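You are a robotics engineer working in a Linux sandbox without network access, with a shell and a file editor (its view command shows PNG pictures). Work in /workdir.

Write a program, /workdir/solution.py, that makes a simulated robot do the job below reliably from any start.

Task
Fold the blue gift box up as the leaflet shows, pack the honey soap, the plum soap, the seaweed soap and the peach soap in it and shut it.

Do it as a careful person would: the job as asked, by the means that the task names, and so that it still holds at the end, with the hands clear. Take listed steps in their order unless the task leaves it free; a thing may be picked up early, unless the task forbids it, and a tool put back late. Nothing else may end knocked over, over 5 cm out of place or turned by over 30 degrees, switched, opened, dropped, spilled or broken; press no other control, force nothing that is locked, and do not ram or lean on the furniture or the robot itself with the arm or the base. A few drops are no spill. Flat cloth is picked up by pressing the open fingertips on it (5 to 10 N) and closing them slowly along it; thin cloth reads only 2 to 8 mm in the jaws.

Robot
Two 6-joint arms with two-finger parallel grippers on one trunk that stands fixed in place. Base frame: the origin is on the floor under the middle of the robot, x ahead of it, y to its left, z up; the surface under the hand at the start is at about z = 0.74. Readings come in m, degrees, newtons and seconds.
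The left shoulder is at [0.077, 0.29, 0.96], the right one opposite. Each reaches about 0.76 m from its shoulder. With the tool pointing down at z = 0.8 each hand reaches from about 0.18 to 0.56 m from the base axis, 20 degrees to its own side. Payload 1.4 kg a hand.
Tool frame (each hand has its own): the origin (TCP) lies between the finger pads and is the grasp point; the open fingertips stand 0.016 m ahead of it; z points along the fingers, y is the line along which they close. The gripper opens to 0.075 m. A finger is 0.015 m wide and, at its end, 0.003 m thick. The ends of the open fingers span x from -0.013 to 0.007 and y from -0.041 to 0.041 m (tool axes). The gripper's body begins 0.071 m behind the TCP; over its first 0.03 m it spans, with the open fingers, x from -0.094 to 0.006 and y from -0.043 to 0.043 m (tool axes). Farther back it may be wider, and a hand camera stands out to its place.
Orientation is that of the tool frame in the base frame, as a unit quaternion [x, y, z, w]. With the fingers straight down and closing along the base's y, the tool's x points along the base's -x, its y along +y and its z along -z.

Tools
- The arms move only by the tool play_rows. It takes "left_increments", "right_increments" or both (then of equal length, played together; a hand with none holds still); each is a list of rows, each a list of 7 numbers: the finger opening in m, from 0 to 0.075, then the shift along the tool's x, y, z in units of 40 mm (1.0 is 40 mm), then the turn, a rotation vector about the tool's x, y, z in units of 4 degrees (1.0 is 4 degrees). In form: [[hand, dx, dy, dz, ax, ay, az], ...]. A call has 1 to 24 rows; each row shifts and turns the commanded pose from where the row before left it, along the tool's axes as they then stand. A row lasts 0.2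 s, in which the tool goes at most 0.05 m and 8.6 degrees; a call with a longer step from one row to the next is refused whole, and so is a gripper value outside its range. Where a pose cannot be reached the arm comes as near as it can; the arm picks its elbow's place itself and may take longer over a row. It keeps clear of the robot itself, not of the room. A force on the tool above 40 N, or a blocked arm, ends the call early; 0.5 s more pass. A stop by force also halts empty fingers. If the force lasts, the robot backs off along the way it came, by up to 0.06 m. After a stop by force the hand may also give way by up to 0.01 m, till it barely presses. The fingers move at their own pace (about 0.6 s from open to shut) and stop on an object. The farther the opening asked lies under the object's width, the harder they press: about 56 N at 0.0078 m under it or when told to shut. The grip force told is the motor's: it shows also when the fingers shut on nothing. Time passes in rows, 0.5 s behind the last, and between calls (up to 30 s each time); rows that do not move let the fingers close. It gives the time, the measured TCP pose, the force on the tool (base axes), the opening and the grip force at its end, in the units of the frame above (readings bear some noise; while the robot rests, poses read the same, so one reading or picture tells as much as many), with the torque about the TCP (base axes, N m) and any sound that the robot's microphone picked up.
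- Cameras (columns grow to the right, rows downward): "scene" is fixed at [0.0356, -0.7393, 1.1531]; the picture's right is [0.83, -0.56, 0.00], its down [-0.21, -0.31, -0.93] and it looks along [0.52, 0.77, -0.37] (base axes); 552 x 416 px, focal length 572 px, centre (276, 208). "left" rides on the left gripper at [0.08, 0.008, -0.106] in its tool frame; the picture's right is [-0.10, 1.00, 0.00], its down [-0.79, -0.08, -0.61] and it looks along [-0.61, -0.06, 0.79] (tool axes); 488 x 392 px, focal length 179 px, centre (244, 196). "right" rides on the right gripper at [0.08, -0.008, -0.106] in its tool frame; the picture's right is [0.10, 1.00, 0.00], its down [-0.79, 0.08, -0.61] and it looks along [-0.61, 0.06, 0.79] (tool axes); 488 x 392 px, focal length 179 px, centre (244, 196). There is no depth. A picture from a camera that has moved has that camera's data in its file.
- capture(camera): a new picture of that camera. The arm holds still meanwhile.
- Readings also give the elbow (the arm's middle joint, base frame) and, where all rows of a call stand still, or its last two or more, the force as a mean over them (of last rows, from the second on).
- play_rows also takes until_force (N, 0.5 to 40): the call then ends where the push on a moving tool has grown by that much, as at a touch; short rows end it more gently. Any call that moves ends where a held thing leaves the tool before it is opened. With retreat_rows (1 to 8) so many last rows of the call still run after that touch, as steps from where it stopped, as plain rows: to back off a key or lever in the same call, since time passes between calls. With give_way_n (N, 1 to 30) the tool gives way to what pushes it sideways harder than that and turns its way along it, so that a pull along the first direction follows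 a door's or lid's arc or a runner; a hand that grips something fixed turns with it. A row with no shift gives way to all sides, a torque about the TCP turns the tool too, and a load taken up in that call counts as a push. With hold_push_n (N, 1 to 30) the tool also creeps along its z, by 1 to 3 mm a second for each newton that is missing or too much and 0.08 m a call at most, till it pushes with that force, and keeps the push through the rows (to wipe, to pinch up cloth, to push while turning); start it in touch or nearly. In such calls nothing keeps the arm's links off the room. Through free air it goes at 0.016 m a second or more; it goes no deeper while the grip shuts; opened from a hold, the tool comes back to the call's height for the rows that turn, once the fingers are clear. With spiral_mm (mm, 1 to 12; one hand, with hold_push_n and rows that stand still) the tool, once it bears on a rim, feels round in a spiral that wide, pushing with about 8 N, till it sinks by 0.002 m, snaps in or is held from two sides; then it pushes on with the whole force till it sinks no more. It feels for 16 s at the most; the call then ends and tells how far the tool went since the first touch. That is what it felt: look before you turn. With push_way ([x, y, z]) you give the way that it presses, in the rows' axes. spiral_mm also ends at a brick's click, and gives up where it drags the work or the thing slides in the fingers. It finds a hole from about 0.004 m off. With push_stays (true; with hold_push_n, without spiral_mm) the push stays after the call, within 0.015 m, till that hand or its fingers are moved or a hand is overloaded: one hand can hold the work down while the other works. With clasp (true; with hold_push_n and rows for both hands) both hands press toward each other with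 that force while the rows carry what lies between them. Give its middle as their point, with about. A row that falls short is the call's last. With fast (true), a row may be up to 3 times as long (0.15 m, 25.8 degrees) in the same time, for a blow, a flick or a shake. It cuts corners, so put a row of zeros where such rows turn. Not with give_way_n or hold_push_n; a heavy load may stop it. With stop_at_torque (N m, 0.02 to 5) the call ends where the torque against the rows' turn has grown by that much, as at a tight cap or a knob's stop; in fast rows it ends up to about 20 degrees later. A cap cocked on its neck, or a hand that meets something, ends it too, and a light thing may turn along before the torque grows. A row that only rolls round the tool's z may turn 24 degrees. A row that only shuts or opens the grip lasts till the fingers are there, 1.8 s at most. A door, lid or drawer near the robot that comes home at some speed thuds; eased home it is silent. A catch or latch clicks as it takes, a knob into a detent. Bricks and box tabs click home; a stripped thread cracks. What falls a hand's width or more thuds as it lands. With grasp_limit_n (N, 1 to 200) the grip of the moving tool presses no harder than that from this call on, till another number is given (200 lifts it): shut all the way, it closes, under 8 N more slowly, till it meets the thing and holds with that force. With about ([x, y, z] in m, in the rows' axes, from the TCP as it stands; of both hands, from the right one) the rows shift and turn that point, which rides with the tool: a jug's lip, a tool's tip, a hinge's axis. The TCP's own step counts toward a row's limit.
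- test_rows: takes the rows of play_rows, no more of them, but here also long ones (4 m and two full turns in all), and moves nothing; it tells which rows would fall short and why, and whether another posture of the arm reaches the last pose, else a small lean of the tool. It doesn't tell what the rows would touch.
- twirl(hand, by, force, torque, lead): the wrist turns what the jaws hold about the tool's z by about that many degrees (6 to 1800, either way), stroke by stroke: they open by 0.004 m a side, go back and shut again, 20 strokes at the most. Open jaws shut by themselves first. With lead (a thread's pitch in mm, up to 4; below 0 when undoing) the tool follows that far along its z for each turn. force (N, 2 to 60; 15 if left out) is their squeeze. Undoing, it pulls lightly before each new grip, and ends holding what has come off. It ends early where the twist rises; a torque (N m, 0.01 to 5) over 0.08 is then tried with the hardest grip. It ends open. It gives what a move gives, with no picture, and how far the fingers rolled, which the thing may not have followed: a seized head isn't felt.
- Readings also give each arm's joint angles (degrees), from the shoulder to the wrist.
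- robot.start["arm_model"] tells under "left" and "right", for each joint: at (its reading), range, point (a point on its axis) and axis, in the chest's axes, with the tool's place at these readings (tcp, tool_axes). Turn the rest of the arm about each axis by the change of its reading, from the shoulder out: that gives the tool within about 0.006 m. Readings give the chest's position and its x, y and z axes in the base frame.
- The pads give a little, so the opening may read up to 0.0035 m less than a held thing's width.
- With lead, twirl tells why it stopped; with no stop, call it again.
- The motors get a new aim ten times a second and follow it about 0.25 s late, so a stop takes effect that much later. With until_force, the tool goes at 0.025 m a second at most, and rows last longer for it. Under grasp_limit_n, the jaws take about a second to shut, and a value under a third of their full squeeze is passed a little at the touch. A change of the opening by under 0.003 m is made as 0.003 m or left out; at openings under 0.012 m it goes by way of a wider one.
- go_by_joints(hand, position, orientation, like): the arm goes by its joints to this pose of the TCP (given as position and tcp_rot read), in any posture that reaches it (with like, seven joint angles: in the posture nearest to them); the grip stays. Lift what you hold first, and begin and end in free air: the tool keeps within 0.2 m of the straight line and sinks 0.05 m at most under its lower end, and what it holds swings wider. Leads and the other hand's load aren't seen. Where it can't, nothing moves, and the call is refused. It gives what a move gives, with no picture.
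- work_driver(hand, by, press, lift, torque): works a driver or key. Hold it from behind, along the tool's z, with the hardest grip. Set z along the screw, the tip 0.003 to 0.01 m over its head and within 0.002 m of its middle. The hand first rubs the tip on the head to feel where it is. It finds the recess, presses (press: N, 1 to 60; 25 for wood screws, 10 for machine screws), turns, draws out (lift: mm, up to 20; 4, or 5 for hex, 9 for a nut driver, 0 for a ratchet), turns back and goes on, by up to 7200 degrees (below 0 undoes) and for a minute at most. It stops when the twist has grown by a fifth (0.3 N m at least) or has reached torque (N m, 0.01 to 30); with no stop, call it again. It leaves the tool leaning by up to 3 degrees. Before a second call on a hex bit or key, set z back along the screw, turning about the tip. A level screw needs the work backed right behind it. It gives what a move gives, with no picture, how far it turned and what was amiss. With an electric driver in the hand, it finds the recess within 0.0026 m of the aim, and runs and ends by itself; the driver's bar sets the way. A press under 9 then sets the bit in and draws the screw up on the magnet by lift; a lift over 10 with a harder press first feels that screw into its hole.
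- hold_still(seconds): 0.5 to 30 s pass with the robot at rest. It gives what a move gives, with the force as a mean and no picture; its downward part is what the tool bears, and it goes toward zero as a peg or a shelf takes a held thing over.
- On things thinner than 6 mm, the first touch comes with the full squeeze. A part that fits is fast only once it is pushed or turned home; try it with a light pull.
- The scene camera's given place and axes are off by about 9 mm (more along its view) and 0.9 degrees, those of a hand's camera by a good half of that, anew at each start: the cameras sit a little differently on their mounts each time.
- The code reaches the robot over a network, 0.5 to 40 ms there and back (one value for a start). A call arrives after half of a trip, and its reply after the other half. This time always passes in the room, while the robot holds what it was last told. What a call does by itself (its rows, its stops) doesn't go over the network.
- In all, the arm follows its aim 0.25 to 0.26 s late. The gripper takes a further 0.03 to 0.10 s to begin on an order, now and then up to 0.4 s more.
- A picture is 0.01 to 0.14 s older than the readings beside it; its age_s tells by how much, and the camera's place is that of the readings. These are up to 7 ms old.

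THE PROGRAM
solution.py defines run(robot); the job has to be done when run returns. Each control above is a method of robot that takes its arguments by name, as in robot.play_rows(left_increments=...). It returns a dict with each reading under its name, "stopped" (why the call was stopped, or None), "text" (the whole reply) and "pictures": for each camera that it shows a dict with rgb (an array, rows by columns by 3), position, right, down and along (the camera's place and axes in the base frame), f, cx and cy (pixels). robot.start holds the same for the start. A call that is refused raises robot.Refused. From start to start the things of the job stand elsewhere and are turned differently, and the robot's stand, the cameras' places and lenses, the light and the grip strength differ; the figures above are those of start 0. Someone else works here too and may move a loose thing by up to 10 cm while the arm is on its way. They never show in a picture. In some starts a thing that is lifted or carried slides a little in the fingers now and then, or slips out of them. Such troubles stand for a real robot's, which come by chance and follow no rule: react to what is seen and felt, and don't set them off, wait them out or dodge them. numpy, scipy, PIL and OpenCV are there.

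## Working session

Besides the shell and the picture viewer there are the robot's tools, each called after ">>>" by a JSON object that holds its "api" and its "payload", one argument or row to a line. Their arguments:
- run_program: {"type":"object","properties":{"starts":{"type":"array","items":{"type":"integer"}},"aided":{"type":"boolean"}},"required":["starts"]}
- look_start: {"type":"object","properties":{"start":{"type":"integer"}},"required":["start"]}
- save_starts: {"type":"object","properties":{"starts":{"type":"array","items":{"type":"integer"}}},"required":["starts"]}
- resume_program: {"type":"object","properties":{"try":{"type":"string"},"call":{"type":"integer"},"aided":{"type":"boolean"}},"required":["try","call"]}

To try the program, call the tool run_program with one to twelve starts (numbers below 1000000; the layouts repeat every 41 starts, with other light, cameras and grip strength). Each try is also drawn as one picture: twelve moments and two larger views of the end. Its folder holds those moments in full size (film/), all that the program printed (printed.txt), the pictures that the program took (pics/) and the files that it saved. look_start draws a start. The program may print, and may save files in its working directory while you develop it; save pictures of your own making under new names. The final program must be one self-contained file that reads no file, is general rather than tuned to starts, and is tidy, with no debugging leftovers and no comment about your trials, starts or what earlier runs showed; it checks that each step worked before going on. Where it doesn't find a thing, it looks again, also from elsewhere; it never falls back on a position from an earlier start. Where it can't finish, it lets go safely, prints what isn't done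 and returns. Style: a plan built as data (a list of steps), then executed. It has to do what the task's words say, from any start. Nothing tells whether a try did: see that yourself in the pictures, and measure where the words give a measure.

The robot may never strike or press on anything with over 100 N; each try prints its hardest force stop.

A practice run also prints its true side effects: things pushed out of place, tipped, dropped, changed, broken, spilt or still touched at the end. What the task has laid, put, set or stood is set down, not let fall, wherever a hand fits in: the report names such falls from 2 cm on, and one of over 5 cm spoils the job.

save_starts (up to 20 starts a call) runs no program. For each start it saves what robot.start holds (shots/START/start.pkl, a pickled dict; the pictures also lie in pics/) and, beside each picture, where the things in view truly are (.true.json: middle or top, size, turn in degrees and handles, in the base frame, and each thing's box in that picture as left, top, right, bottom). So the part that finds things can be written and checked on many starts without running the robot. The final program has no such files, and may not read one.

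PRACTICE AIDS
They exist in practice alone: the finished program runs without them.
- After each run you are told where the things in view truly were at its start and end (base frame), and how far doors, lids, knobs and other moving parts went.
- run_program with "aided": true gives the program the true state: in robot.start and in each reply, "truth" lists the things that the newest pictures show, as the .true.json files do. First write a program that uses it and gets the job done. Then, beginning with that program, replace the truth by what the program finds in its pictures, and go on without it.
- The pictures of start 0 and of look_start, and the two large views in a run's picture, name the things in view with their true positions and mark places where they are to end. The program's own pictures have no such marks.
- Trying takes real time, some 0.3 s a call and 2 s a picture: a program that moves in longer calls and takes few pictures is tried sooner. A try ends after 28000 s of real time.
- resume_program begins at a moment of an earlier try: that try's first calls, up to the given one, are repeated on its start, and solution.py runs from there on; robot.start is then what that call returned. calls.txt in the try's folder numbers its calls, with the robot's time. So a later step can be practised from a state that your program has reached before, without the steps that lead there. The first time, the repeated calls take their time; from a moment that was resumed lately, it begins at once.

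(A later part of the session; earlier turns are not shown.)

```bash
cd /workdir; sed -n 1,366p dev/steps.py
```

```text
def lean(out=0, forward=0, yaw=0):
    """A left hand's turn: its body leans outward, its tip points forward, its slanted flank is turned inward."""
    return ry(-forward) @ rx(-out) @ rz(-yaw) @ DOWN


FORWARD, INWARD, UP = vec(1, 0, 0), vec(0, -1, 0), vec(0, 0, 1)
WORKPLACE = vec(0.385, 0, BOARD)
OPEN = 0.075
AJAR = 17


def sided(hand, origin, axes, p, R, grip=0.0, at=TIP, push=(0, 0, 0)):
    """A waypoint in that frame, given as for the left hand and mirrored for the right."""
    M = np.eye(3) if hand == 'left' else MIRROR
    return Way(origin + axes @ M @ p, axes @ M @ R @ M, grip, M @ at, axes @ M @ push)


def at_workplace(hand, p, R, grip=0.0):
    return sided(hand, WORKPLACE, np.eye(3), p, R, grip)


class Job:
    """The robot and what it knows of the box."""

    def __init__(self, robot):
        self.rig, self.sight = Rig(robot), Sight()
        self.far, self.slots, self.taken, self.holds = 0.0, [0.062, 0.022, -0.02, -0.062], {}, {}

    def way(self, hand, *args, **named):
        """A waypoint in the box's frame."""
        return sided(hand, *self.sight.pose(), *args, **named)

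    def local(self, p):
        origin, axes = self.sight.pose()
        return (p - origin) @ axes

    def move(self, hand, ways, **options):
        self.rig.move({hand: ways}, **options)

    def view(self, camera):
        self.rig.last = {**self.rig.last, **self.rig.robot.capture(camera=camera)}
        picture = self.rig.last['pictures'][camera]
        if camera not in self.sight.casts:
            self.sight.casts[camera] = colour_cast(picture['rgb'])
        view = View(self.rig, camera, picture, self.sight.casts[camera])
        view.place(self.sight.errors[camera])
        view.mask_arms()
        return view

    def look(self, folds=(), moved=0.01, enough=0.7):
        """Finds the box again. folds tells, for those that were worked, the angle to expect and the range to search."""
        sight, folds, views = self.sight, dict(folds), [self.view(camera) for camera in CAMERAS]
        doubt = np.r_[moved, moved, 300 * moved, [10 if fold in folds else 2 for fold in FOLDS]]
        for fold, (angle, *_) in folds.items():
            sight[fold] = angle
        expected, fits, ranges = sight.box.copy(), [], {fold: limits for fold, (_, *limits) in folds.items() if limits}
        while len(fits) < 2 and not any(quality > enough for _, quality, _ in fits):
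            sight.box = expected.copy()
            if fits:
                sight.search(views, folds)
                sight.scan(views, ranges, folds)
            sight.fit(views, doubt, (24, 16, 10, 6))
            sight.scan(views, ranges)
            sight.fit(views, doubt, (8, 6, 4, 3))
            points, shown, _ = sight.support(views).sum(1)
            fits.append((sight.agreement(views), shown / (points + 10), sight.box))
        _, quality, sight.box = max(fits, key=lambda fit: fit[0])
        if quality < 0.5:
            sight.box = expected
            raise Trouble('the box is not where it was expected')
        return views

    def expect(self, fold, low, high):
        if not low <= self.sight[fold] <= high:
            raise Trouble('the %s stands at %.0f degrees' % (fold, self.sight[fold]))

    def pinch(self, hand, way, force, thickest=0.004):
        """Shuts the fingers and makes sure that card is between them."""
        self.move(hand, [way.but(grip=0)] * 6, squeeze=force)
        if not 0.0005 < self.rig.opening(hand) < thickest:
            raise Trouble('the %s hand missed the card' % hand)

    def keep_hold(self, hand):
        """Notes that this hand keeps the half-folded box from tipping, till it backs off."""
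        self.holds[hand] = self.rig.way[hand], self.rig.opening(hand)

    def holding(self, hand):
        return hand in self.holds and self.rig.opening(hand) > self.holds[hand][1] - 0.0008


# Getting ready
SURVEY = [((0.0, 0.15, 0.2), (10, 28, 0)), ((0.07, 0.12, 0.12), (25, 35, 45)), ((-0.01, 0.1, 0.1), (35, 10, 90)),
          ((0.05, 0.15, 0.13), (45, 30, 60)), ((0.0, 0.2, 0.1), (55, 12, 0)), ((0.0, 0.13, 0.13), (20, 50, 20)),
          ((0.04, 0.18, 0.09), (-3, 18, 30)), ((-0.02, 0.1, 0.08), (25, 0, 60))]


def survey(job):
    """Looks at the flat blank from many sides. That finds it, and tells the errors of the cameras and arms."""
    sight, doubt, views = job.sight, np.r_[0.02, 0.02, 5, [0.01] * len(FOLDS)], []
    for p, turn in SURVEY:
        job.rig.move({hand: at_workplace(hand, p, lean(*turn), OPEN) for hand in HANDS}, step=0.04)
        views += [job.view(camera) for camera in (HANDS if views else CAMERAS)]
    for first in (3, 7, len(views)):
        sight.box[:3] = find_blank(views[:first])
        for count in (first, len(views)):
            sight.fit(views[:count], doubt, (24, 24, 16, 16, 10, 6, 4, 3, 3), calibrate=True)
        expected, shown, _ = sight.support(views).sum(1)
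        if shown > 0.8 * expected + 200:
            break
    else:
        raise Trouble('the blank is not to be seen')
    for hand in HANDS:
        job.rig.arm[hand].errors = sight.errors[hand][6:]
        job.rig.sync(hand, OPEN)
    origin, axes = sight.pose()
    corners = origin + OUTLINE @ axes.T
    job.far = max(corners[:, 0].max(), np.median([board_end(view, corners.mean(0)) for view in views[:5]])) + 0.012


PIVOT, NEAREST = vec(0.046, 0, 0), 0.185
SPOTS = [vec(x, y, CARD) for x, y in both_sides([(-0.086, 0), (-0.08, 0.114), (0, 0.126), (0.08, 0.114), (0.175, 0.112), (0.175, 0)])]


def course(job, flat=True):
    """The places (origin, yaw) that take the box to the workplace, clear of the robot and of what stands behind the board."""
    origin, axes = job.sight.pose()
    start, first, places = origin + axes @ PIVOT, wrap(job.sight.box[2]), []
    for part in np.linspace(0, 1, 3 + int(abs(first) / 9)):
        yaw = first * (1 - part)
        origin = start + part * (WORKPLACE + PIVOT - start) - rz(yaw) @ PIVOT
        if part and flat:
            reach = OUTLINE @ rz(yaw)[0]
            origin[0] = min(max(origin[0], NEAREST - reach.min()), job.far - reach.max())
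        places.append((origin, yaw))
    return places


def slide(job, flat=True):
    """Slides and turns the box to the workplace under two fingertips."""
    for attempt in range(9):
        places = course(job, flat)
        (origin, yaw), goal = places[0], places[-1][0]
        if max(abs(yaw) / 2, np.linalg.norm(goal - origin) / 0.006) < 1 + 0.12 * attempt:
            return
        drag(job, [place for place in places if abs(place[1] - yaw) < 50])
        job.rig.move({h: way.but((0, 0.01 * SIDE[h], 0.04) - 0.035 * way.R[:, 2]) for h, way in job.rig.way.items()})
        job.look()
    raise Trouble('the box would not slide into place')


def drag(job, places):
    """Takes the box through these places by two spots of it, and draws on till it is seen at the last."""
    def tip(hand, p):
        out = np.interp(p[1] * SIDE[hand], (0, 0.12), (25, 15))
        return at_workplace(hand, vec(0, 0, 0), lean(out, np.interp(p[0], (0.3, 0.6), (6, 26)), 45)).but(p=p)

    def path(hand, spot):
        return [tip(hand, origin + rz(yaw) @ spot) for origin, yaw in places]

    def best_spot(hand):
        ideal = PIVOT + rz(-(first + last) / 2) @ (-0.035, 0.125 * SIDE[hand], 0)
        return min(SPOTS, key=lambda spot: np.linalg.norm(spot - ideal) + 0.01 * max(0, 5 - rig.margin(hand, path(hand, spot))))

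    def drawing(way, shift=np.zeros(3), force=6):
        return way.but(push=(1.2 + force / 2) * shift / max(np.linalg.norm(shift), 0.004) - force * UP)

    rig, first, last = job.rig, places[0][1], places[-1][1]
    firm, spots = np.interp(abs(last - first), (20, 40), (6, 11)), {h: best_spot(h) for h in HANDS}
    paths = {h: path(h, spots[h]) for h in HANDS}
    rig.move({h: [p[0].but(0.08 * UP - 0.02 * p[0].R[:, 2]), p[0].but(0.015 * UP)] for h, p in paths.items()})
    rig.move({h: [p[0], drawing(p[0], force=firm)] for h, p in paths.items()}, step=0.005)
    rig.move({h: [drawing(p[0], p[1].p - p[0].p, firm)] + [drawing(b, b.p - a.p, firm) for a, b in zip(p, p[1:])]
              for h, p in paths.items()}, step=0.012)
    job.sight.box[:3] = *places[-1][0][:2], places[-1][1]
    for attempt in range(3):
        job.look(moved=0.02)
        origin, axes = job.sight.pose()
        short = {h: p[-1].p - origin - axes @ spots[h] for h, p in paths.items()}
        rests = {h: p[-1].but((rig.point(h) - p[-1].p) * (1, 1, 0)) for h, p in paths.items()}
        if attempt == 2 or not 0.005 < max(map(np.linalg.norm, short.values())) < 0.04:
            break
        rig.move({h: drawing(rests[h].but((1 + 0.7 * attempt) * short[h]), short[h]) for h in HANDS}, step=0.006)
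    rig.move({h: [drawing(w), w, w.but(0.03 * UP)] for h, w in rests.items()})


BESIDE = [((0.08, 0.31, 0.17), (0, 30, 0)), ((0.02, 0.31, 0.17), (0, 17, 0)), ((-0.06, 0.29, 0.15), (0, -4, 0))]
ELSEWHERE = [((0.08, 0.43, 0.17), (0, 30, 0)), ((-0.03, 0.43, 0.17), (0, 5, 0)), ((0.0, 0.24, 0.19), (12, 30, 30)), ((-0.04, 0.06, 0.13), (10, 0, 75))]


def look_for_soaps(job, hand, places=BESIDE):
    """Looks about with this hand. Returns where the soaps lie that show, and the views."""
    views = []
    for p, turn in places:
        job.move(hand, at_workplace(hand, p, lean(*turn), OPEN), step=0.04)
        views.append(job.view(hand))
    if places is ELSEWHERE:
        job.move(hand, at_workplace(hand, (-0.04, 0.27, 0.15), lean(0, 0, 50), OPEN))
    return soaps_in(views), views


def soaps_in(views):
    soaps = {name: SoapFinder(views, name).lying(BOARD) for name in SOAPS}
    return {name: x for name, x in soaps.items() if x is not None}


def needed_ground(job, flat):
    """The cells where no soap's middle may lie: where the blank will pass, and where the hands come low."""
    taken = np.zeros(GROUND.shape[:2], np.uint8)
    places = course(job) if flat else [(job.sight.pose()[0], 0)]
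    for origin, yaw in places:
        draw_blank(taken, GROUND[0, 0], origin, yaw)
    x, y = np.moveaxis(GROUND - places[-1][0], 2, 0)[:2]
    hands = (abs(x) < 0.07) & (abs(y) < 0.335) | (flat | (x < 0)) & (abs(y) < 0.275)
    return hands | (cv2.distanceTransform(1 - taken, cv2.DIST_L2, 5) * CELL < 0.045)


def cell_of(p):
    return tuple(((p[:2] - GROUND[0, 0, :2]) / CELL).round().astype(int))


def make_room(job, hand):
    """Sets the soaps aside that lie in the way on this hand's side."""
    needed = needed_ground(job, True)
    for _ in range(6):
        soaps, views = look_for_soaps(job, hand)
        name = next((name for name, x in soaps.items() if x[1] * SIDE[hand] > 0 and needed[cell_of(x)]), None)
        if name is None:
            return park(job, hand)
        set_aside(job, hand, name, soaps, views, needed)
    raise Trouble('the soaps could not be set aside')


def set_aside(job, hand, name, soaps, views, needed):
    """Takes a soap to an even, free spot within easy reach."""
    def unevenness(view):
        (_, light, free), patch = view.ground(), np.ones((19, 19))
        return 0.2 * np.clip(cv2.dilate(light, patch) - cv2.erode(light, patch) - 0.15, 0, 0.5) + 0.3 * (free < 0.99)

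    cost = np.linalg.norm(GROUND[..., :2] - (0.42, 0.3 * SIDE[hand]), axis=2) + np.min([unevenness(view) for view in views], 0)
    cost += cv2.dilate(needed.astype(np.float32), np.ones((7, 7)))
    for other in soaps.keys() - {name}:
        cost += np.linalg.norm(GROUND[..., :2] - soaps[other][:2], axis=2) < 0.095
    spot = GROUND[np.unravel_index(cost.argmin(), cost.shape)]
    puts = [Way(spot + 0.004 * UP, rz(-yaw * SIDE[hand]) @ lean(0, tilt), at=PAD) for yaw in (0, 70) for tilt in (0, 15, 30, -15)]
    if best_grip(job, hand, name, soaps, puts, ANY_SPIN)[0] < 0:
        draw_toward(job, hand, soaps[name], spot)
    elif put := pick(job, hand, name, soaps, views, puts, ANY_SPIN):
        job.move(hand, put.but(0.06 * UP))
        if holds_soap(job, hand):
            set_down(job, hand, put.but((TABLE - BOARD) * UP), job.taken[hand].grip)


def draw_toward(job, hand, soap, spot):
    """Slides a soap that no grip reaches part of the way to that spot, under the fingertips."""
    (x, y), shift = soap[:2] - job.rig.arm[hand].point[1, :2], vec(*spot[:2] - soap[:2], 0)
    shift *= min(1, 0.08 / np.linalg.norm(shift))
    top = sided(hand, vec(*soap[:2], BOARD + 0.018) - 0.1 * shift, rz(math.degrees(math.atan2(y, x))), vec(0, 0, 0),
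                lean(0, np.interp(math.hypot(x, y), (0.25, 0.65), (5, 45)), 80))
    job.move(hand, [top.but(0.1 * UP + shift), top.but(0.04 * UP), top, top.but(push=-4 * UP)])
    job.move(hand, [top.but(shift, push=-4 * UP), top.but(0.9 * shift), top.but(shift + 0.08 * UP)], step=0.012)


ANY_SPIN = 0, 180, 90, 270
PAD = vec(-0.003, 0, 0.016)
FINGERS = np.array([(x, y, -0.014) for x in (-0.022, -0.006, 0.01) for y in (0, 0.009)])


def clearance(way, soaps):
    """The gap in millimetres between the open fingers and the nearest of these soaps."""
    finger = FINGERS + (0, way.grip / 2, 0)
    points = way.p + np.r_[finger, finger @ MIRROR] @ way.R.T
    gaps = [(abs((points - (*x[:2], 0)) @ rz(x[2]))[:, :2] - SOAP_SIZE / 2).max(1).min() for x in soaps]
    return 1000 * min(gaps, default=1)


def best_grip(job, hand, name, soaps, puts, spins=(0, 180)):
    """Of the ways to take a soap and put it as in one of puts, the best: the room it leaves, how to take and to put it."""
    def options():
        for put in puts:
            for spin in spins:
                turn = wrap(soap[2] + spin - math.degrees(math.atan2(put.R[1, 1], put.R[0, 1])))
                take = Way(vec(*soap[:2], soap[3] + 0.004), rz(turn) @ put.R, at=PAD)
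                room = job.rig.margin(hand, [take.but(0.075 * UP + 0.015 * FORWARD), take.but(0.075 * UP), take, put.but(0.08 * UP), put])
                for play in (0.021, 0.013):
                    take = take.but(grip=min(OPEN, SOAP_SIZE[spin // 90 % 2] + play))
                    gap = clearance(take, [x for other, x in soaps.items() if other != name])
                    yield (min(15, room) + 4 * min(5, gap) + 300 * play - 30 * take.R[2, 2] - 0.02 * abs(turn) - 100 * (room < 0),
                           min(room, gap + 1), take, put)
    soap = soaps[name]
    return max(options(), key=lambda option: option[0])[1:]


def pick(job, hand, name, soaps, views, puts, spins=(0, 180)):
    """Takes a soap up, after a closer look from above. Tells how to put it, or None if it is not in hand."""
    for _ in range(3):
        soap, (_, take, put) = soaps[name], best_grip(job, hand, name, soaps, puts, spins)
        job.move(hand, take.but(0.07 * UP, grip=OPEN))
        view = job.view(hand)
        seen = SoapFinder([view], name).lying(BOARD)
        if seen is None:
            return None
        if np.linalg.norm(seen[:2] - soap[:2]) < 0.02 and abs(sin(seen[2] - soap[2])) < 0.3:
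            break
        soaps, views = {**soaps, name: seen}, [view]
    else:
        return None
    on_board, on_table = (SoapFinder(views + [view], name).settle(vec(*seen[:3], floor))[0] for floor in (BOARD, TABLE))
    seen[3] = TABLE if on_table > 1.04 * on_board else BOARD
    seen = SoapFinder([view], name).settle(seen)[2]
    take = take.but(p=vec(*seen[:2], seen[3] + 0.004), R=rz(wrap(2 * (seen[2] - soap[2])) / 2) @ take.R)
    follow(job, hand, [take.but(0.035 * UP), take])
    take = job.taken[hand] = job.rig.way[hand]
    job.move(hand, [take.but(grip=0)] * 6, squeeze=15)
    job.move(hand, take.but(0.07 * UP, grip=0), step=0.015)
    return put if holds_soap(job, hand) else None


def holds_soap(job, hand):
    if job.rig.way[hand].grip or not 0.03 < job.rig.opening(hand) < 0.058:
        job.taken.pop(hand, None)
    return hand in job.taken


def set_down(job, hand, put, opening):
    job.move(hand, [put, put.but(push=-2 * UP)])
    rest = put.but((job.rig.point(hand) - put.p) * UP, grip=opening)
    job.taken.pop(hand, None)
    job.move(hand, [rest] * 3 + [rest.but(0.08 * UP)])


# Folding
def press(job, hand, p, R, force=18, side=(0, 0)):
    if job.holding(hand):
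        back_off(job, hand)
    spot = job.way(hand, (*p, CARD), R)
    job.move(hand, [spot.but(0.07 * UP - 0.04 * spot.R[:, 2]), spot.but(0.015 * UP)])
    job.move(hand, [spot, job.way(hand, (*p, CARD), R, push=(*side, -force))], step=0.005)


def back_off(job, hand, by=0.07, up=0.03):
    now = job.rig.way[hand].but(push=(0, 0, 0))
    job.holds.pop(hand, None)
    job.move(hand, [now, now.but(up * UP - by * now.R[:, 2])], newton=6)


def bear(job, hand, force):
    job.move(hand, job.rig.way[hand].but(push=-force * UP), newton=5)


def park(job, *hands):
    """Takes hands aside, to where their cameras see the box."""
    ways = {hand: at_workplace(hand, (0.05, 0.24, 0.16), lean(10, 20, 12)) for hand in hands}
    job.rig.move({hand: [way.but(grip=job.rig.way[hand].grip), way] for hand, way in ways.items()})


def follow(job, hand, ways, most=0.015, **options):
    """Goes from waypoint to waypoint and makes up for what the soft arm trails."""
    lead = vec(0, 0, 0)
    for way in ways:
        job.move(hand, way.but(lead), **options)
        lead += 0.8 * (way.p - job.rig.point(hand))
        lead *= most / max(most, np.linalg.norm(lead))
```

```bash
cd /workdir; sed -n 715,1082p dev/steps.py
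```

```text
def hold_side(job, hand):
    job.move(hand, [on_ridge(job, hand, 0, force, 0, 0) for force in (3, 3, 3, 12)], squeeze=20, newton=5)


# Packing
def find_soap(job, name):
    """Looks along both sides till the soap shows. Returns the hand for it, where the soaps lie there and the views."""
    hands = HANDS if list(SOAPS).index(name) % 2 == 0 else HANDS[::-1]
    for places in (BESIDE, ELSEWHERE):
        for hand in hands:
            soaps, views = look_for_soaps(job, hand, places)
            if name in soaps:
                return 'left' if soaps[name][1] > 0 else 'right', soaps, views
    raise Trouble('the %s soap is not to be seen' % name)


def in_box(job, soap):
    return soap is not None and (abs(job.local(vec(*soap[:2], BOARD))[:2]) < (DEPTH, WIDTH)).all()


def pack(job, name):
    for _ in range(7):
        hand, soaps, views = find_soap(job, name)
        if in_box(job, soaps[name]):
            return job.slots.remove(min(job.slots, key=lambda y: abs(y - job.local(vec(*soaps[name][:2], BOARD))[1])))
        slot = (max if hand == 'left' else min)(job.slots)
        puts = [job.way(hand, (0.001, slot * SIDE[hand], CARD + 0.004), lean(out, 0, 90), at=PAD) for out in (5, 15, 25, -5, -15)]
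        if best_grip(job, hand, name, soaps, puts)[0] < 4:
            set_aside(job, hand, name, soaps, views, needed_ground(job, False))
        elif (put := pick(job, hand, name, soaps, views, puts)) and stow(job, hand, name, put, vec(0.001, slot, CARD + 0.009)):
            return job.slots.remove(slot)
    raise Trouble('the %s soap could not be packed' % name)


LOOSE = 0.064


def way_in(job, hand, grip=LOOSE):
    """The way in over the box's side, clear of the lid, to where the hand's camera sees the floor."""
    return [*(job.way(hand, (x, y, 0.09), lean(10, 0, 75), grip, PAD) for x, y in ((-0.01, 0.25), (-0.015, 0.12))),
            job.way(hand, (-0.005, 0.02, 0.1), lean(12, 3, 90), grip)]


def off_lid(job, way):
    return way.but(R=rot(job.sight.pose()[1] @ INWARD, np.interp(job.sight['lid'], (-15, -4), (4.5, 9))) @ way.R)


def stow(job, hand, name, put, goal):
    """Carries a soap over the box's side, sees how it sits in the fingers and sets its middle down at goal. Tells whether it is in."""
    job.move(hand, [*way_in(job, hand, 0)[:2], off_lid(job, put).but(0.075 * UP)], step=0.025)
    if not holds_soap(job, hand):
        job.move(hand, way_in(job, hand, 0)[1::-1])
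        return False
    view = job.look(moved=0.005)[CAMERAS.index(hand)]
    origin, axes = job.sight.pose()
    p, R = job.rig.pose(hand)[:2]

    def held(x):
        return p + R @ (x[0], 0, x[1]), R @ ry(x[2]) @ put.R.T @ axes

    _, quality, x = SoapFinder([view], name).refine(held, PAD[[0, 2, 1]] - (0, 0.005, 0), (0.003, 0.003, 6))
    middle = vec(x[0], 0, x[1]) if quality > 0.3 else PAD - (0, 0, 0.005)
    lower(job, hand, off_lid(job, put).but(p=origin + axes @ goal, at=middle))
    job.move(hand, way_in(job, hand)[2])
    view = job.view(hand)
    job.move(hand, way_in(job, hand)[1::-1])
    return in_box(job, SoapFinder([view], name).lying(BOARD + CARD))


def lower(job, hand, put):
    """Sets a soap into the row. Where it lands on a neighbour, it feels for the gap and edges that one aside."""
    follow(job, hand, [put.but(0.05 * UP), put.but(0.024 * UP)])
    aim = job.rig.way[hand].but(-0.024 * UP)
    for by in (0, -0.008, 0.007, 0.013, -0.014):
        beside = aim.but(sideways(job, hand, by))
        job.move(hand, [beside.but(0.024 * UP), beside.but(0.003 * UP)])
        if (job.rig.point(hand) - put.p)[2] < 0.012:
            break
        job.move(hand, beside.but(0.024 * UP))
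    set_down(job, hand, aim, LOOSE)


SOAP_TOPS = np.dstack(np.meshgrid(np.arange(-DEPTH, DEPTH, 0.001), np.arange(0, WIDTH, 0.0005), CARD + 0.018, indexing='ij'))


def row_end(job, hand):
    """Looks how far out the packed soaps reach on this hand's side, and how far back the last of them lies."""
    view, ends = job.look(moved=0.005)[CAMERAS.index(hand)], [(0, 0)]
    origin, axes = job.sight.pose()
    pixels = view.project(origin + SOAP_TOPS * (1, SIDE[hand], 1) @ axes.T)
    for name in SOAPS:
        top = view.sample(pixels, SoapFinder([view], name).evidence[0]) > 0
        top = cv2.morphologyEx(top.astype(np.uint8), cv2.MORPH_OPEN, np.ones((5, 21)))
        edge = np.array([line[hits.argmax()] for line, hits in zip(SOAP_TOPS, top) if hits.any()])
        if len(edge) > 22:
            ends.append((np.percentile(edge[:, 1], 80) + SOAP_SIZE[1], edge[:, 0].mean()))
    return max(ends)


def clear_side(job, hand):
    """Moves the row's last soap inward, if the lid's wing would land on it."""
    job.move(hand, way_in(job, hand))
    for most in (0.086, 0.0865, 0.087, 0.088):
        end, x = row_end(job, hand)
        if end < most:
            return job.move(hand, way_in(job, hand)[1::-1])
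        take = off_lid(job, job.way(hand, (x, 0.063, CARD + 0.005), lean(5, 0, 90), LOOSE + 0.004, PAD))
        follow(job, hand, [take.but(z * UP) for z in (0.075, 0.03, 0)])
        job.move(hand, [job.rig.way[hand].but(grip=0)] * 6, squeeze=15)
        lifted = take.but(p=job.rig.point(hand) + 0.007 * UP, grip=0)
        follow(job, hand, [lifted] + [lifted.but(sideways(job, hand, 0.081 - end))] * 2)
        set_down(job, hand, job.rig.way[hand].but(-0.01 * UP), LOOSE)
        job.move(hand, way_in(job, hand)[2])
    raise Trouble('a soap lies in the way of the %s wing' % hand)


# Shutting
def square_up(job):
    """Slides the box by its front wall to where both hands reach the tuck."""
    hand, goal = 'left', WORKPLACE + 0.003 * FORWARD
    for _ in range(3):
        origin, axes = job.sight.pose()
        if abs(wrap(job.sight.box[2])) < 3.5 and np.linalg.norm(origin - goal) < 0.015:
            return
        hold_front(job, hand, 0)
        now = job.rig.way[hand]
        follow(job, hand, [now.but(p=goal + axes.T @ (now.p - origin), R=axes.T @ now.R)] * 2, step=0.006, turn=2)
        job.sight.box[:3] = *goal[:2], 0
        release(job, hand)


def lid_axes(lid):
    """The lid's crease, the way up the lid and its inward normal."""
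    return vec(DEPTH, 0, WALL), vec(-sin(lid), 0, cos(lid)), vec(-cos(lid), 0, -sin(lid))


def on_tuck(job, hand, lid, tuck, grip=0.0, back=0.0, force=0):
    crease, up, _ = lid_axes(lid)
    along = lid_axes(lid + tuck)[1]
    z, x = cos(32) * INWARD - sin(32) * along, -sin(32) * INWARD - cos(32) * along
    p = crease + 0.11 * up + 0.017 * along - 0.066 * INWARD + back * -INWARD
    return job.way(hand, p, np.array([x, np.cross(z, x), z]).T, grip, push=-force * up)


def hold_tuck(job, hand):
    """Takes the tuck from the side and bears down along the lid, so that the box stays where it is."""
    park(job, *HANDS)
    job.look({'lid': (job.sight['lid'], -15, 40), 'tuck': (job.sight['tuck'],)})
    lid = max(job.sight['lid'] + 3, -9)
    tuck = min(job.sight['tuck'], 72 - lid)
    grip = np.interp(tuck, (10, 45), (0.06, 0.03))
    job.move(hand, on_tuck(job, hand, lid, tuck, grip, 0.08))
    follow(job, hand, [on_tuck(job, hand, lid, tuck, grip, back) for back in (0.05, 0.025, 0)], most=0.02, step=0.015)
    job.pinch(hand, job.rig.way[hand], 40)
    job.move(hand, [on_tuck(job, hand, *angles, force=np.interp(angles[0], (10, 30), (5, 1))) for angles in np.linspace((lid, tuck), (-3, 0), 4)]
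             + [on_tuck(job, hand, -3, 0, force=8)], turn=5)
    job.look({'lid': (-3, -15, 40), 'tuck': (0,)})


def fold_wing(job, hand):
    crease, up, normal = lid_axes(job.sight['lid'])

    def edge(a, radius):
        return radius * (sin(a) * normal - cos(a) * INWARD)

    def at(a, force=0, gap=0.0):
        reach = edge(a, 0.031) if a > 45 else edge(a, 0.046) - edge(45, 0.015)
        onto = edge(max(a, 45) + 90, 1)
        R = rz(-np.interp(a, (45, 110, 170), (45, 68, 55))) @ lean(0, np.interp(a, (45, 110), (58, 70)))
        return job.way(hand, crease + 0.054 * up - 0.0878 * INWARD + reach - (0.004 + gap) * onto, R, push=force * onto)

    start = at(-14, gap=0.008)
    aside = start.but(sideways(job, hand, 0.035))
    job.move(hand, [aside.but(-0.06 * start.R[:, 2]), aside, start], step=0.02)
    job.move(hand, [at(a, 1.2 * (a > 0)) for a in (-5, 10, 25, 45, 60)] + [at(a, 1.6) for a in (80, 100, 120, 140)], step=0.01)
    job.move(hand, [at(160, 2.5), at(178, 4.5)], step=0.01)
    job.move(hand, [at(a) for a in (150, 125, 100, 75)] + [at(60, gap=0.02)], step=0.015)
    back_off(job, hand, 0.06, 0.02)
    job.look({'lid': (job.sight['lid'],), hand + ' wing': (89, -30, 100)})
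    job.expect(hand + ' wing', 68, 125)


def off_tuck(job, hand, way):
    """The way off the tuck: the outer finger opens, so that the inner one passes clear of the wing's edge."""
    way = way.but(0.004 * SIDE[hand] * way.R[:, 1], push=(0, 0, 0), grip=0.014)
    return [way] * 3 + [way.but(sideways(job, hand, by) - 0.035 * way.R[:, 2]) for by in (0, 0.05)]


def free_tuck(job, hand):
    bear(job, hand, 0)
    job.move(hand, off_tuck(job, hand, job.rig.way[hand]), step=0.015)
    park(job, hand)


def fold_tuck(job, hand):
    """Rolls the tuck over as far as the wrist goes."""
    def rolled(a):
        return [on_tuck(job, hand, -3, 40)] + off_tuck(job, hand, on_tuck(job, hand, -3, a))

    park(job, OTHER[hand])
    most = max((a for a in range(64, 91, 2) if job.rig.margin(hand, rolled(a)) > 2), default=64)
    job.move(hand, [on_tuck(job, hand, -3, a, force=5) for a in np.linspace(20, most, 4)] + [on_tuck(job, hand, -3, most, force=2)])
    job.look({'lid': (-3,), 'tuck': (most,)}, moved=0.005)
    job.expect('tuck', most - 15, most + 15)
    job.sight['tuck'] = most


WEDGE = 0.041


def astride(job, hand, lid, tuck=115, grip=WEDGE, down=0.0, press=0.0):
    """The front finger on the tuck, the rear finger behind the lid."""
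    crease, up, normal = lid_axes(lid)
    _, along, inward = lid_axes(lid + tuck)
    p = crease + 0.11 * up + 0.037 * along - CARD * inward - 0.015 * INWARD
    return job.way(hand, p, lean(28, max(2, lid - 28), 90), grip, vec(0.007, -grip / 2, 0.018), press * normal - down * up)


def take_tuck(job, hand):
    lid, tuck = job.sight['lid'], job.sight['tuck']
    start = astride(job, hand, lid, tuck, 0.055)
    job.move(hand, [start.but(sideways(job, hand, 0.13) + 0.045 * UP), start.but(0.025 * UP)], squeeze=200)
    follow(job, hand, [start.but(0.012 * UP), astride(job, hand, lid, tuck, 0.055, 2.4)], step=0.005)


WEDGING = [(-1, 89, 0.049, 2.3), (1, 99, 0.045, 2.5), (6, 107, WEDGE, 2.5), (14, 111, WEDGE, 2.5, 0.2), (22, 113, WEDGE, 2.5, 0.7),
           (28, 114, WEDGE, 2.4, 1.1), (33, 115, WEDGE, 1.9, 1.2), (40, 115, WEDGE, 1.2, 1.1)]


def wedge_lid(job, hand):
    """Folds the tuck on, till the jaws hold lid and tuck as a wedge that is sharp enough to pass the front wall."""
    follow(job, hand, [astride(job, hand, *stage) for stage in WEDGING], most=0.012, step=0.007)
    for narrower in (0.004, 0.008, None):
        job.look({'lid': (38, 15, 55), 'tuck': (112, 80, 135)}, moved=0.005)
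        job.expect('lid', 26, 55)
        if job.sight['tuck'] > 107 or not narrower:
            break
        job.move(hand, [astride(job, hand, 40, grip=WEDGE - narrower, down=2, press=1)] * 2)
    job.expect('tuck', 107, 140)


def on_lid(job, hand, lid=90, pitch=14, grip=0.06, press=0.0):
    crease, up, normal = lid_axes(lid)
    p = crease + 0.076 * up - CARD * normal - 0.015 * INWARD
    return job.way(hand, p, lean(28, pitch, 90), grip, vec(0.002, grip / 2, 0.016), press * normal)


def press_home(job, hand, force):
    job.move(hand, [on_lid(job, hand, 80, 8, press=2), on_lid(job, hand, press=3), on_lid(job, hand, press=force)], step=0.005)
    job.move(hand, [on_lid(job, hand), on_lid(job, hand).but(0.08 * UP)], step=0.01)
    park(job, hand)
    job.look({'lid': (88, -12, 93), 'tuck': (90, 0, 121)}, enough=1)


def shut_lid(job, hand):
    """Leads the wedge into the box, lets it out of the jaws and presses the lid home with the rear finger."""
    for stage in ((48, 56), (63, 70)):
        ways = [astride(job, hand, lid, grip=job.rig.way[hand].grip, down=0.7, press=1) for lid in stage]
        follow(job, hand, ways, most=0.012, step=0.007)
        if (job.rig.point(hand) - ways[-1].p)[2] > 0.009:
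            raise Trouble('the lid catches on the box')
    job.move(hand, [on_lid(job, hand, 71, pitch, grip, 2) for pitch, grip in ((32, WEDGE), (22, 0.045), (12, 0.05), (8, 0.06))],
             step=0.005, turn=4)
    press_home(job, hand, 5)
    job.expect('lid', 62, 99)


def check_lid(job, hand):
    """Presses the lid again if it does not look level."""
    if job.sight['lid'] < 85:
        job.move(hand, on_lid(job, hand).but(0.06 * UP))
        press_home(job, hand, 9)
    job.expect('lid', 82, 99)


# The plan
def let_go(job, hand):
    """Frees a hand and takes it aside. A soap goes back to where it was taken."""
    try:
        if holds_soap(job, hand):
            now, take = job.rig.way[hand].but(push=(0, 0, 0)), job.taken[hand]
            job.move(hand, [now.but((BOARD + 0.09 - now.p[2]) * UP), take.but(0.09 * UP, grip=0)])
            set_down(job, hand, take.but(grip=0), take.grip)
        bear(job, hand, 0)
        job.move(hand, [job.rig.way[hand].but(grip=OPEN if job.rig.opening(hand) > 0.004 else 0.02)] * 3)
        back_off(job, hand, 0.06, 0.03)
    except Trouble as trouble:
        print('While letting go, %s.' % trouble)
    job.holds.pop(hand, None)
    try:
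        now = job.rig.way[hand]
        job.move(hand, now.but(max(0, 0.1 - now.height()) * UP))
        park(job, hand)
        job.rig.regain(hand)
    except Trouble as trouble:
        print('While going aside, %s.' % trouble)


def review(job, *folds):
    """Renews the hold on the box, and finds anew where it is and how these folds stand."""
    for hand, (way, _) in job.holds.items():
        job.move(hand, way, step=0.008, turn=5)
    job.look({fold: (job.sight[fold], -60 if fold.endswith(('ear', 'wing')) else -12, 93 if fold == 'lid' else 121)
              for fold in folds}, moved=0.02, enough=1)


def side_wall(hand):
    return [hand + ' ' + part for part in ('outer', 'top', 'inner')]


# What to do, its actions, and the actions that come first when it has to be tried again.
Step = namedtuple('Step', 'name actions again')
PLAN = [
    Step('find the blank', [(survey,)], []),
    Step('make room', [(make_room, 'left'), (make_room, 'right')], [(review,)]),
    Step('slide the blank into place', [(slide,)], [(review,)]),
    Step('lift the right inner wall', [(pry_side, 'right')], [(review, 'right inner'), (make_room, 'right'), (slide,)]),
    Step('lift the left inner wall', [(pry_side, 'left')], [(review, 'left inner'), (make_room, 'left'), (slide,)]),
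    Step('lift the back wall', [(pry_wing,), (raise_back,)], [(review, 'back', 'lid', 'right wing')]),
    Step('lift the front wall', [(pinch_front,)], [(hold_base,), (review, 'back', 'lid', 'front')]),
    Step('fold the back wall up', [(fold_back,)], [(review, 'back', 'lid', 'front'), (hold_base,)]),
    Step('fold the front wall up', [(slide, False), (fold_front,)], [(review, 'back', 'front', 'left front ear', 'right front ear')]),
    Step('fold the right front ear in', [(hold_front, 'left'), (fold_ear, 'right', 'front')], [(review, 'front', 'right front ear')]),
    Step('fold the right back ear in', [(fold_ear, 'right', 'back')], [(review, 'back', 'right back ear'), (hold_front, 'left')]),
    Step('fold the left front ear in', [(hold_front, 'right'), (release, 'left'), (fold_ear, 'left', 'front')],
         [(review, 'front', 'left front ear')]),
    Step('fold the left back ear in', [(fold_ear, 'left', 'back')], [(review, 'back', 'left back ear'), (hold_front, 'right')]),
    Step('draw the back wall upright', [(hold_ear, 'left'), (release, 'right'), (flatten_wing, 'right')],
         [(review, 'back', 'lid', 'right wing')]),
    Step('roll and lock the right wall', [(roll_side, 'right'), (meet_ridge, 'right'), (seat_side, 'right')],
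         [(review, 'back', 'lid', *side_wall('right')), (hold_ear, 'left')]),
    Step('roll and lock the left wall',
         [(hold_side, 'right'), (release, 'left'), (roll_side, 'left'), (meet_ridge, 'left'), (release, 'right'), (seat_side, 'left')],
         [(review, 'lid', *side_wall('left')), (straddle_side, 'right')]),
    Step('let go of the box', [(release, 'left'), (square_up,)], [(review,)]),
    *(Step('pack the %s soap' % name, [(pack, name)], [(review,)]) for name in SOAPS),
    Step('leave room for the wings', [(clear_side, 'right'), (clear_side, 'left')], [(review,)]),
    Step('fold the wings and the tuck, and shut the lid',
         [(square_up,), (hold_tuck, 'right'), (fold_wing, 'left'), (free_tuck, 'right'),
          (hold_tuck, 'left'), (fold_wing, 'right'), (fold_tuck, 'left'), (take_tuck, 'right'), (free_tuck, 'left'),
          (wedge_lid, 'right'), (shut_lid, 'right')],
         [(review, 'lid', 'tuck', 'left wing', 'right wing')]),
    Step('press the lid home', [(check_lid, 'right')], [(review, 'lid')]),
]


def carry_out(job, step):
    """Tries a step, up to four times. Tells whether it worked. Between the tries, a hand that holds the box stays."""
    for spare, actions in zip((3, 2, 1, 0), [step.actions] + [step.again + step.actions] * 3):
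        try:
            for action, *arguments in actions:
                action(job, *arguments)
            return True
        except Trouble as trouble:
            print('Trying to %s, %s.' % (step.name, trouble))
        for hand in sorted(HANDS, key=lambda hand: (job.holding(hand), hand not in job.rig.working)):
            if not (spare and job.holding(hand)):
                let_go(job, hand)
    return False


def run(robot):
    job = Job(robot)
    for done, step in enumerate(PLAN):
        if not carry_out(job, step):
            print('Not done: %s.' % '; '.join(step.name for step in PLAN[done:]))
            return
    print('The box is folded, packed and shut.')
```

View /workdir/runs/122_start5121/film.png

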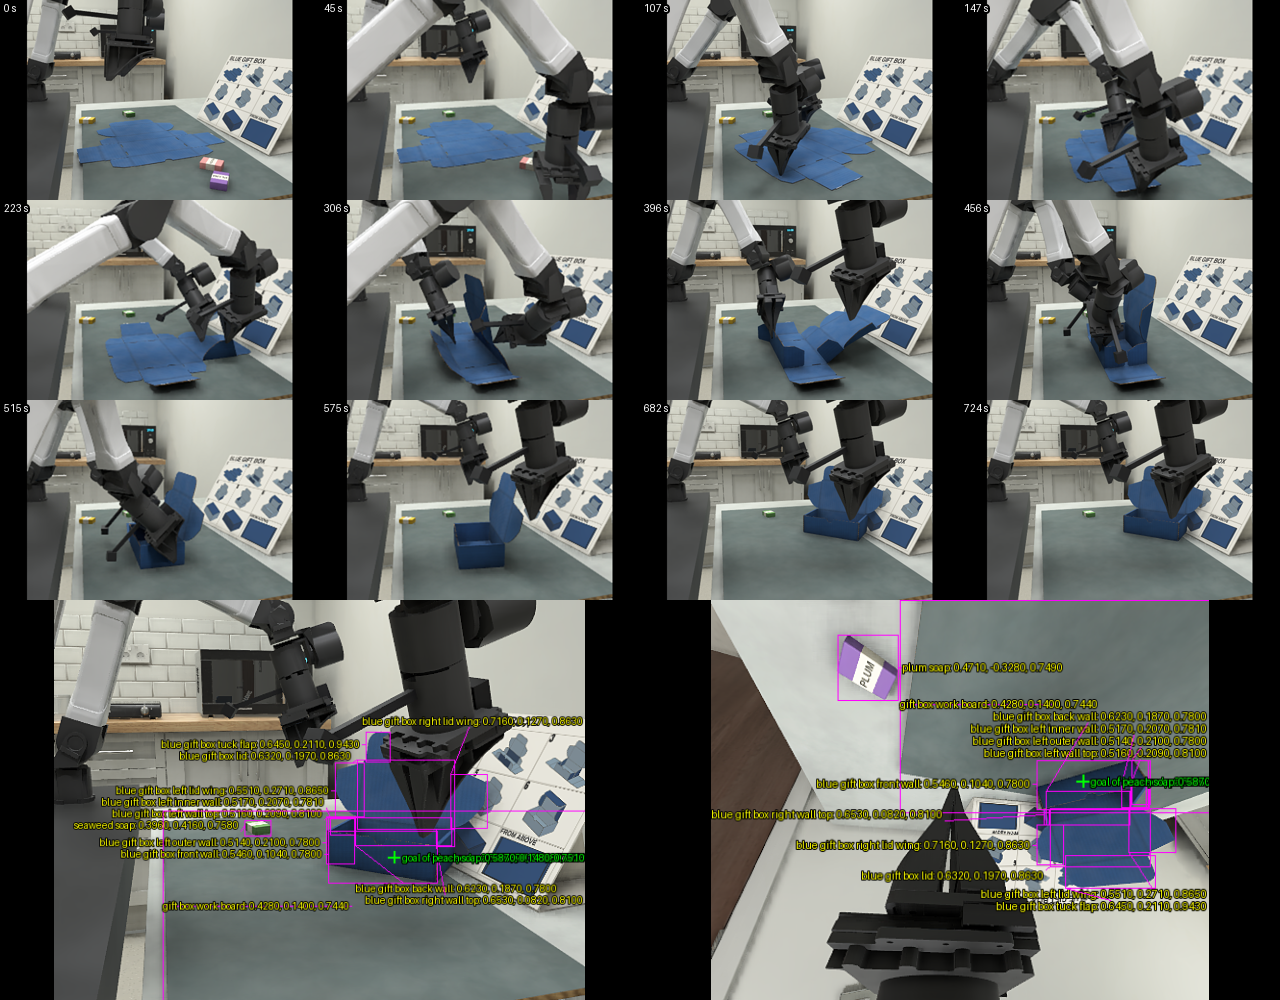

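```bash
cd /workdir; awk 'NR>0' runs/122_start5121/calls.txt | tail -170 | cut -c1-110 | awk '{printf "%s | ", $0; if (NR%3==0) print ""}'; echo; ls runs/122_start5121/pics | grep png | tail -50 | tr '\n' ' '; cat dev/sheet.py
```

```text
314 494.4 s play_rows | 315 497.5 s play_rows | 316 499.2 s play_rows | 
317 501.4 s play_rows | 318 504.3 s play_rows | 319 506.6 s play_rows | 
320 508.7 s play_rows | 321 510.4 s play_rows | 322 511.7 s play_rows | 
323 513.2 s play_rows | 324 514.9 s play_rows | 325 516.2 s play_rows | 
326 518.8 s play_rows | 327 518.8 s capture | 328 518.8 s capture | 
329 518.8 s capture | 330 523.3 s play_rows | 331 527.0 s play_rows | 
332 529.2 s play_rows | 333 533.9 s play_rows | 334 533.9 s capture | 
335 534.0 s capture | 336 534.0 s capture | 337 536.4 s play_rows | 
338 537.9 s play_rows | 339 539.3 s play_rows | 340 542.8 s play_rows | 
341 542.8 s capture | 342 542.8 s capture | 343 542.9 s capture | 
344 546.4 s play_rows | 345 550.4 s play_rows | 346 552.5 s play_rows | 
347 555.4 s play_rows | 348 557.5 s play_rows | 349 560.2 s play_rows | 
350 563.2 s play_rows | 351 565.3 s play_rows | 352 567.2 s play_rows | 
353 568.8 s play_rows | 354 570.1 s play_rows | 355 571.4 s play_rows | 
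356 574.9 s play_rows | 357 574.9 s capture | 358 575.0 s capture | 
359 575.0 s capture | 360 578.5 s play_rows | 361 580.0 s play_rows | 
362 583.7 s play_rows | 363 584.4 s play_rows | 364 585.8 s play_rows | 
365 586.5 s play_rows | 366 587.8 s play_rows | 367 589.1 s play_rows | 
368 593.4 s play_rows | 369 593.4 s capture | 370 593.5 s capture | 
371 593.5 s capture | 372 594.8 s play_rows | 373 594.8 s capture | 
374 595.8 s play_rows | 375 595.8 s capture | 376 596.9 s play_rows | 
377 596.9 s capture | 378 599.8 s play_rows | 379 599.8 s capture | 
380 601.2 s play_rows | 381 603.0 s play_rows | 382 606.5 s play_rows | 
383 608.0 s play_rows | 384 613.3 s play_rows | 385 614.8 s play_rows | 
386 614.8 s capture | 387 614.9 s capture | 388 614.9 s capture | 
389 616.2 s play_rows | 390 617.3 s play_rows | 391 618.8 s play_rows | 
392 619.5 s play_rows | 393 621.0 s play_rows | 394 621.8 s play_rows | 
395 623.3 s play_rows | 396 624.0 s play_rows | 397 625.5 s play_rows | 
398 626.2 s play_rows | 399 627.8 s play_rows | 400 628.7 s play_rows | 
401 630.4 s play_rows | 402 631.7 s play_rows | 403 631.7 s capture | 
404 634.1 s play_rows | 405 636.6 s play_rows | 406 636.6 s capture | 
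407 637.6 s play_rows | 408 637.6 s capture | 409 638.7 s play_rows | 
410 638.7 s capture | 411 640.3 s play_rows | 412 640.3 s capture | 
413 641.2 s play_rows | 414 641.2 s capture | 415 642.4 s play_rows | 
416 642.4 s capture | 417 644.2 s play_rows | 418 644.2 s capture | 
419 645.6 s play_rows | 420 645.6 s capture | 421 647.4 s play_rows | 
422 647.4 s capture | 423 649.4 s play_rows | 424 649.4 s capture | 
425 651.5 s play_rows | 426 653.6 s play_rows | 427 653.6 s capture | 
428 654.9 s play_rows | 429 654.9 s capture | 430 656.7 s play_rows | 
431 656.7 s capture | 432 658.7 s play_rows | 433 658.7 s capture | 
434 661.0 s play_rows | 435 662.1 s play_rows | 436 663.2 s play_rows | 
437 664.5 s play_rows | 438 665.2 s play_rows | 439 670.9 s play_rows | 
440 671.6 s play_rows | 441 672.8 s play_rows | 442 674.1 s play_rows | 
443 674.8 s play_rows | 444 681.7 s play_rows | 445 681.7 s capture | 
446 681.8 s capture | 447 681.8 s capture | 448 683.4 s play_rows | 
449 684.7 s play_rows | 450 686.0 s play_rows | 451 686.8 s play_rows | 
452 689.5 s play_rows | 453 690.2 s play_rows | 454 691.5 s play_rows | 
455 692.9 s play_rows | 456 693.6 s play_rows | 457 696.1 s play_rows | 
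458 696.1 s capture | 459 696.2 s capture | 460 696.2 s capture | 
461 697.8 s play_rows | 462 699.1 s play_rows | 463 700.5 s play_rows | 
464 701.2 s play_rows | 465 703.5 s play_rows | 466 704.2 s play_rows | 
467 705.5 s play_rows | 468 706.9 s play_rows | 469 707.6 s play_rows | 
470 710.3 s play_rows | 471 710.3 s capture | 472 710.3 s capture | 
473 710.4 s capture | 474 712.0 s play_rows | 475 713.3 s play_rows | 
476 714.6 s play_rows | 477 715.3 s play_rows | 478 717.8 s play_rows | 
479 718.5 s play_rows | 480 719.9 s play_rows | 481 721.2 s play_rows | 
482 721.9 s play_rows | 483 724.4 s play_rows | 
336_scene.png 341_left.png 342_right.png 343_scene.png 359_left.png 360_right.png 361_scene.png 366_left.png 367_right.png 368_scene.png 373_left.png 374_right.png 375_scene.png 390_left.png 391_right.png 392_scene.png 402_left.png 403_right.png 404_scene.png 406_left.png 408_left.png 410_left.png 412_left.png 419_left.png 420_right.png 421_scene.png 436_left.png 439_left.png 441_left.png 443_left.png 445_right.png 447_right.png 449_right.png 451_left.png 453_left.png 456_left.png 458_left.png 461_right.png 463_right.png 465_right.png 467_right.png 480_left.png 481_right.png 482_scene.png 493_left.png 494_right.png 495_scene.png 506_left.png 507_right.png 508_scene.png import sys,glob,os
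from PIL import Image, ImageDraw
import numpy as np
# usage: sheet.py run|last pattern[,pattern] cols scale [crop] 
r=sys.argv[1]
r=sorted(glob.glob('/workdir/runs/*'))[-1] if r=='last' else sorted(glob.glob(f'/workdir/runs/{r}*'))[0]
fs=[]
for p in sys.argv[2].split(','):
    sl=None
    if '@' in p: p,sl=p.split('@')
    f=sorted(glob.glob(f'{r}/pics/*{p}*.png'),key=lambda x:int(os.path.basename(x).split('_')[0]))
    if sl: f=eval(f'f[{sl}]'); f=[f] if isinstance(f,str) else f
    fs+=f
cols=int(sys.argv[3]); sc=float(sys.argv[4])
crop=eval(sys.argv[5]) if len(sys.argv)>5 else None
ims=[]
for f in fs:
    m=Image.open(f).convert('RGB')
    if crop: m=m.crop(crop)
    m=Image.fromarray((255*(np.array(m)/255.)**0.75).astype('uint8'))
    m=m.resize((int(m.width*sc),int(m.height*sc)),Image.LANCZOS); ImageDraw.Draw(m).text((3,3),os.path.basename(f)[:-4],fill=(255,0,0)); ims.append(m)
w=max(m.width for m in ims);h=max(m.height for m in ims)
W=Image.new('RGB',(w*cols,h*((len(ims)+cols-1)//cols)))
for i,m in enumerate(ims): W.paste(m,(w*(i%cols),h*(i//cols)))
W.save('/workdir/v/a.png'); print(W.size,len(ims))
```

```bash
cd /workdir; python dev/sheet.py 122_start5121 404_,406_,408_,410_,412_,419_,420_,421_,436_,439_,445_,458_ 4 0.8
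```

```text
(1764, 996) 12
```

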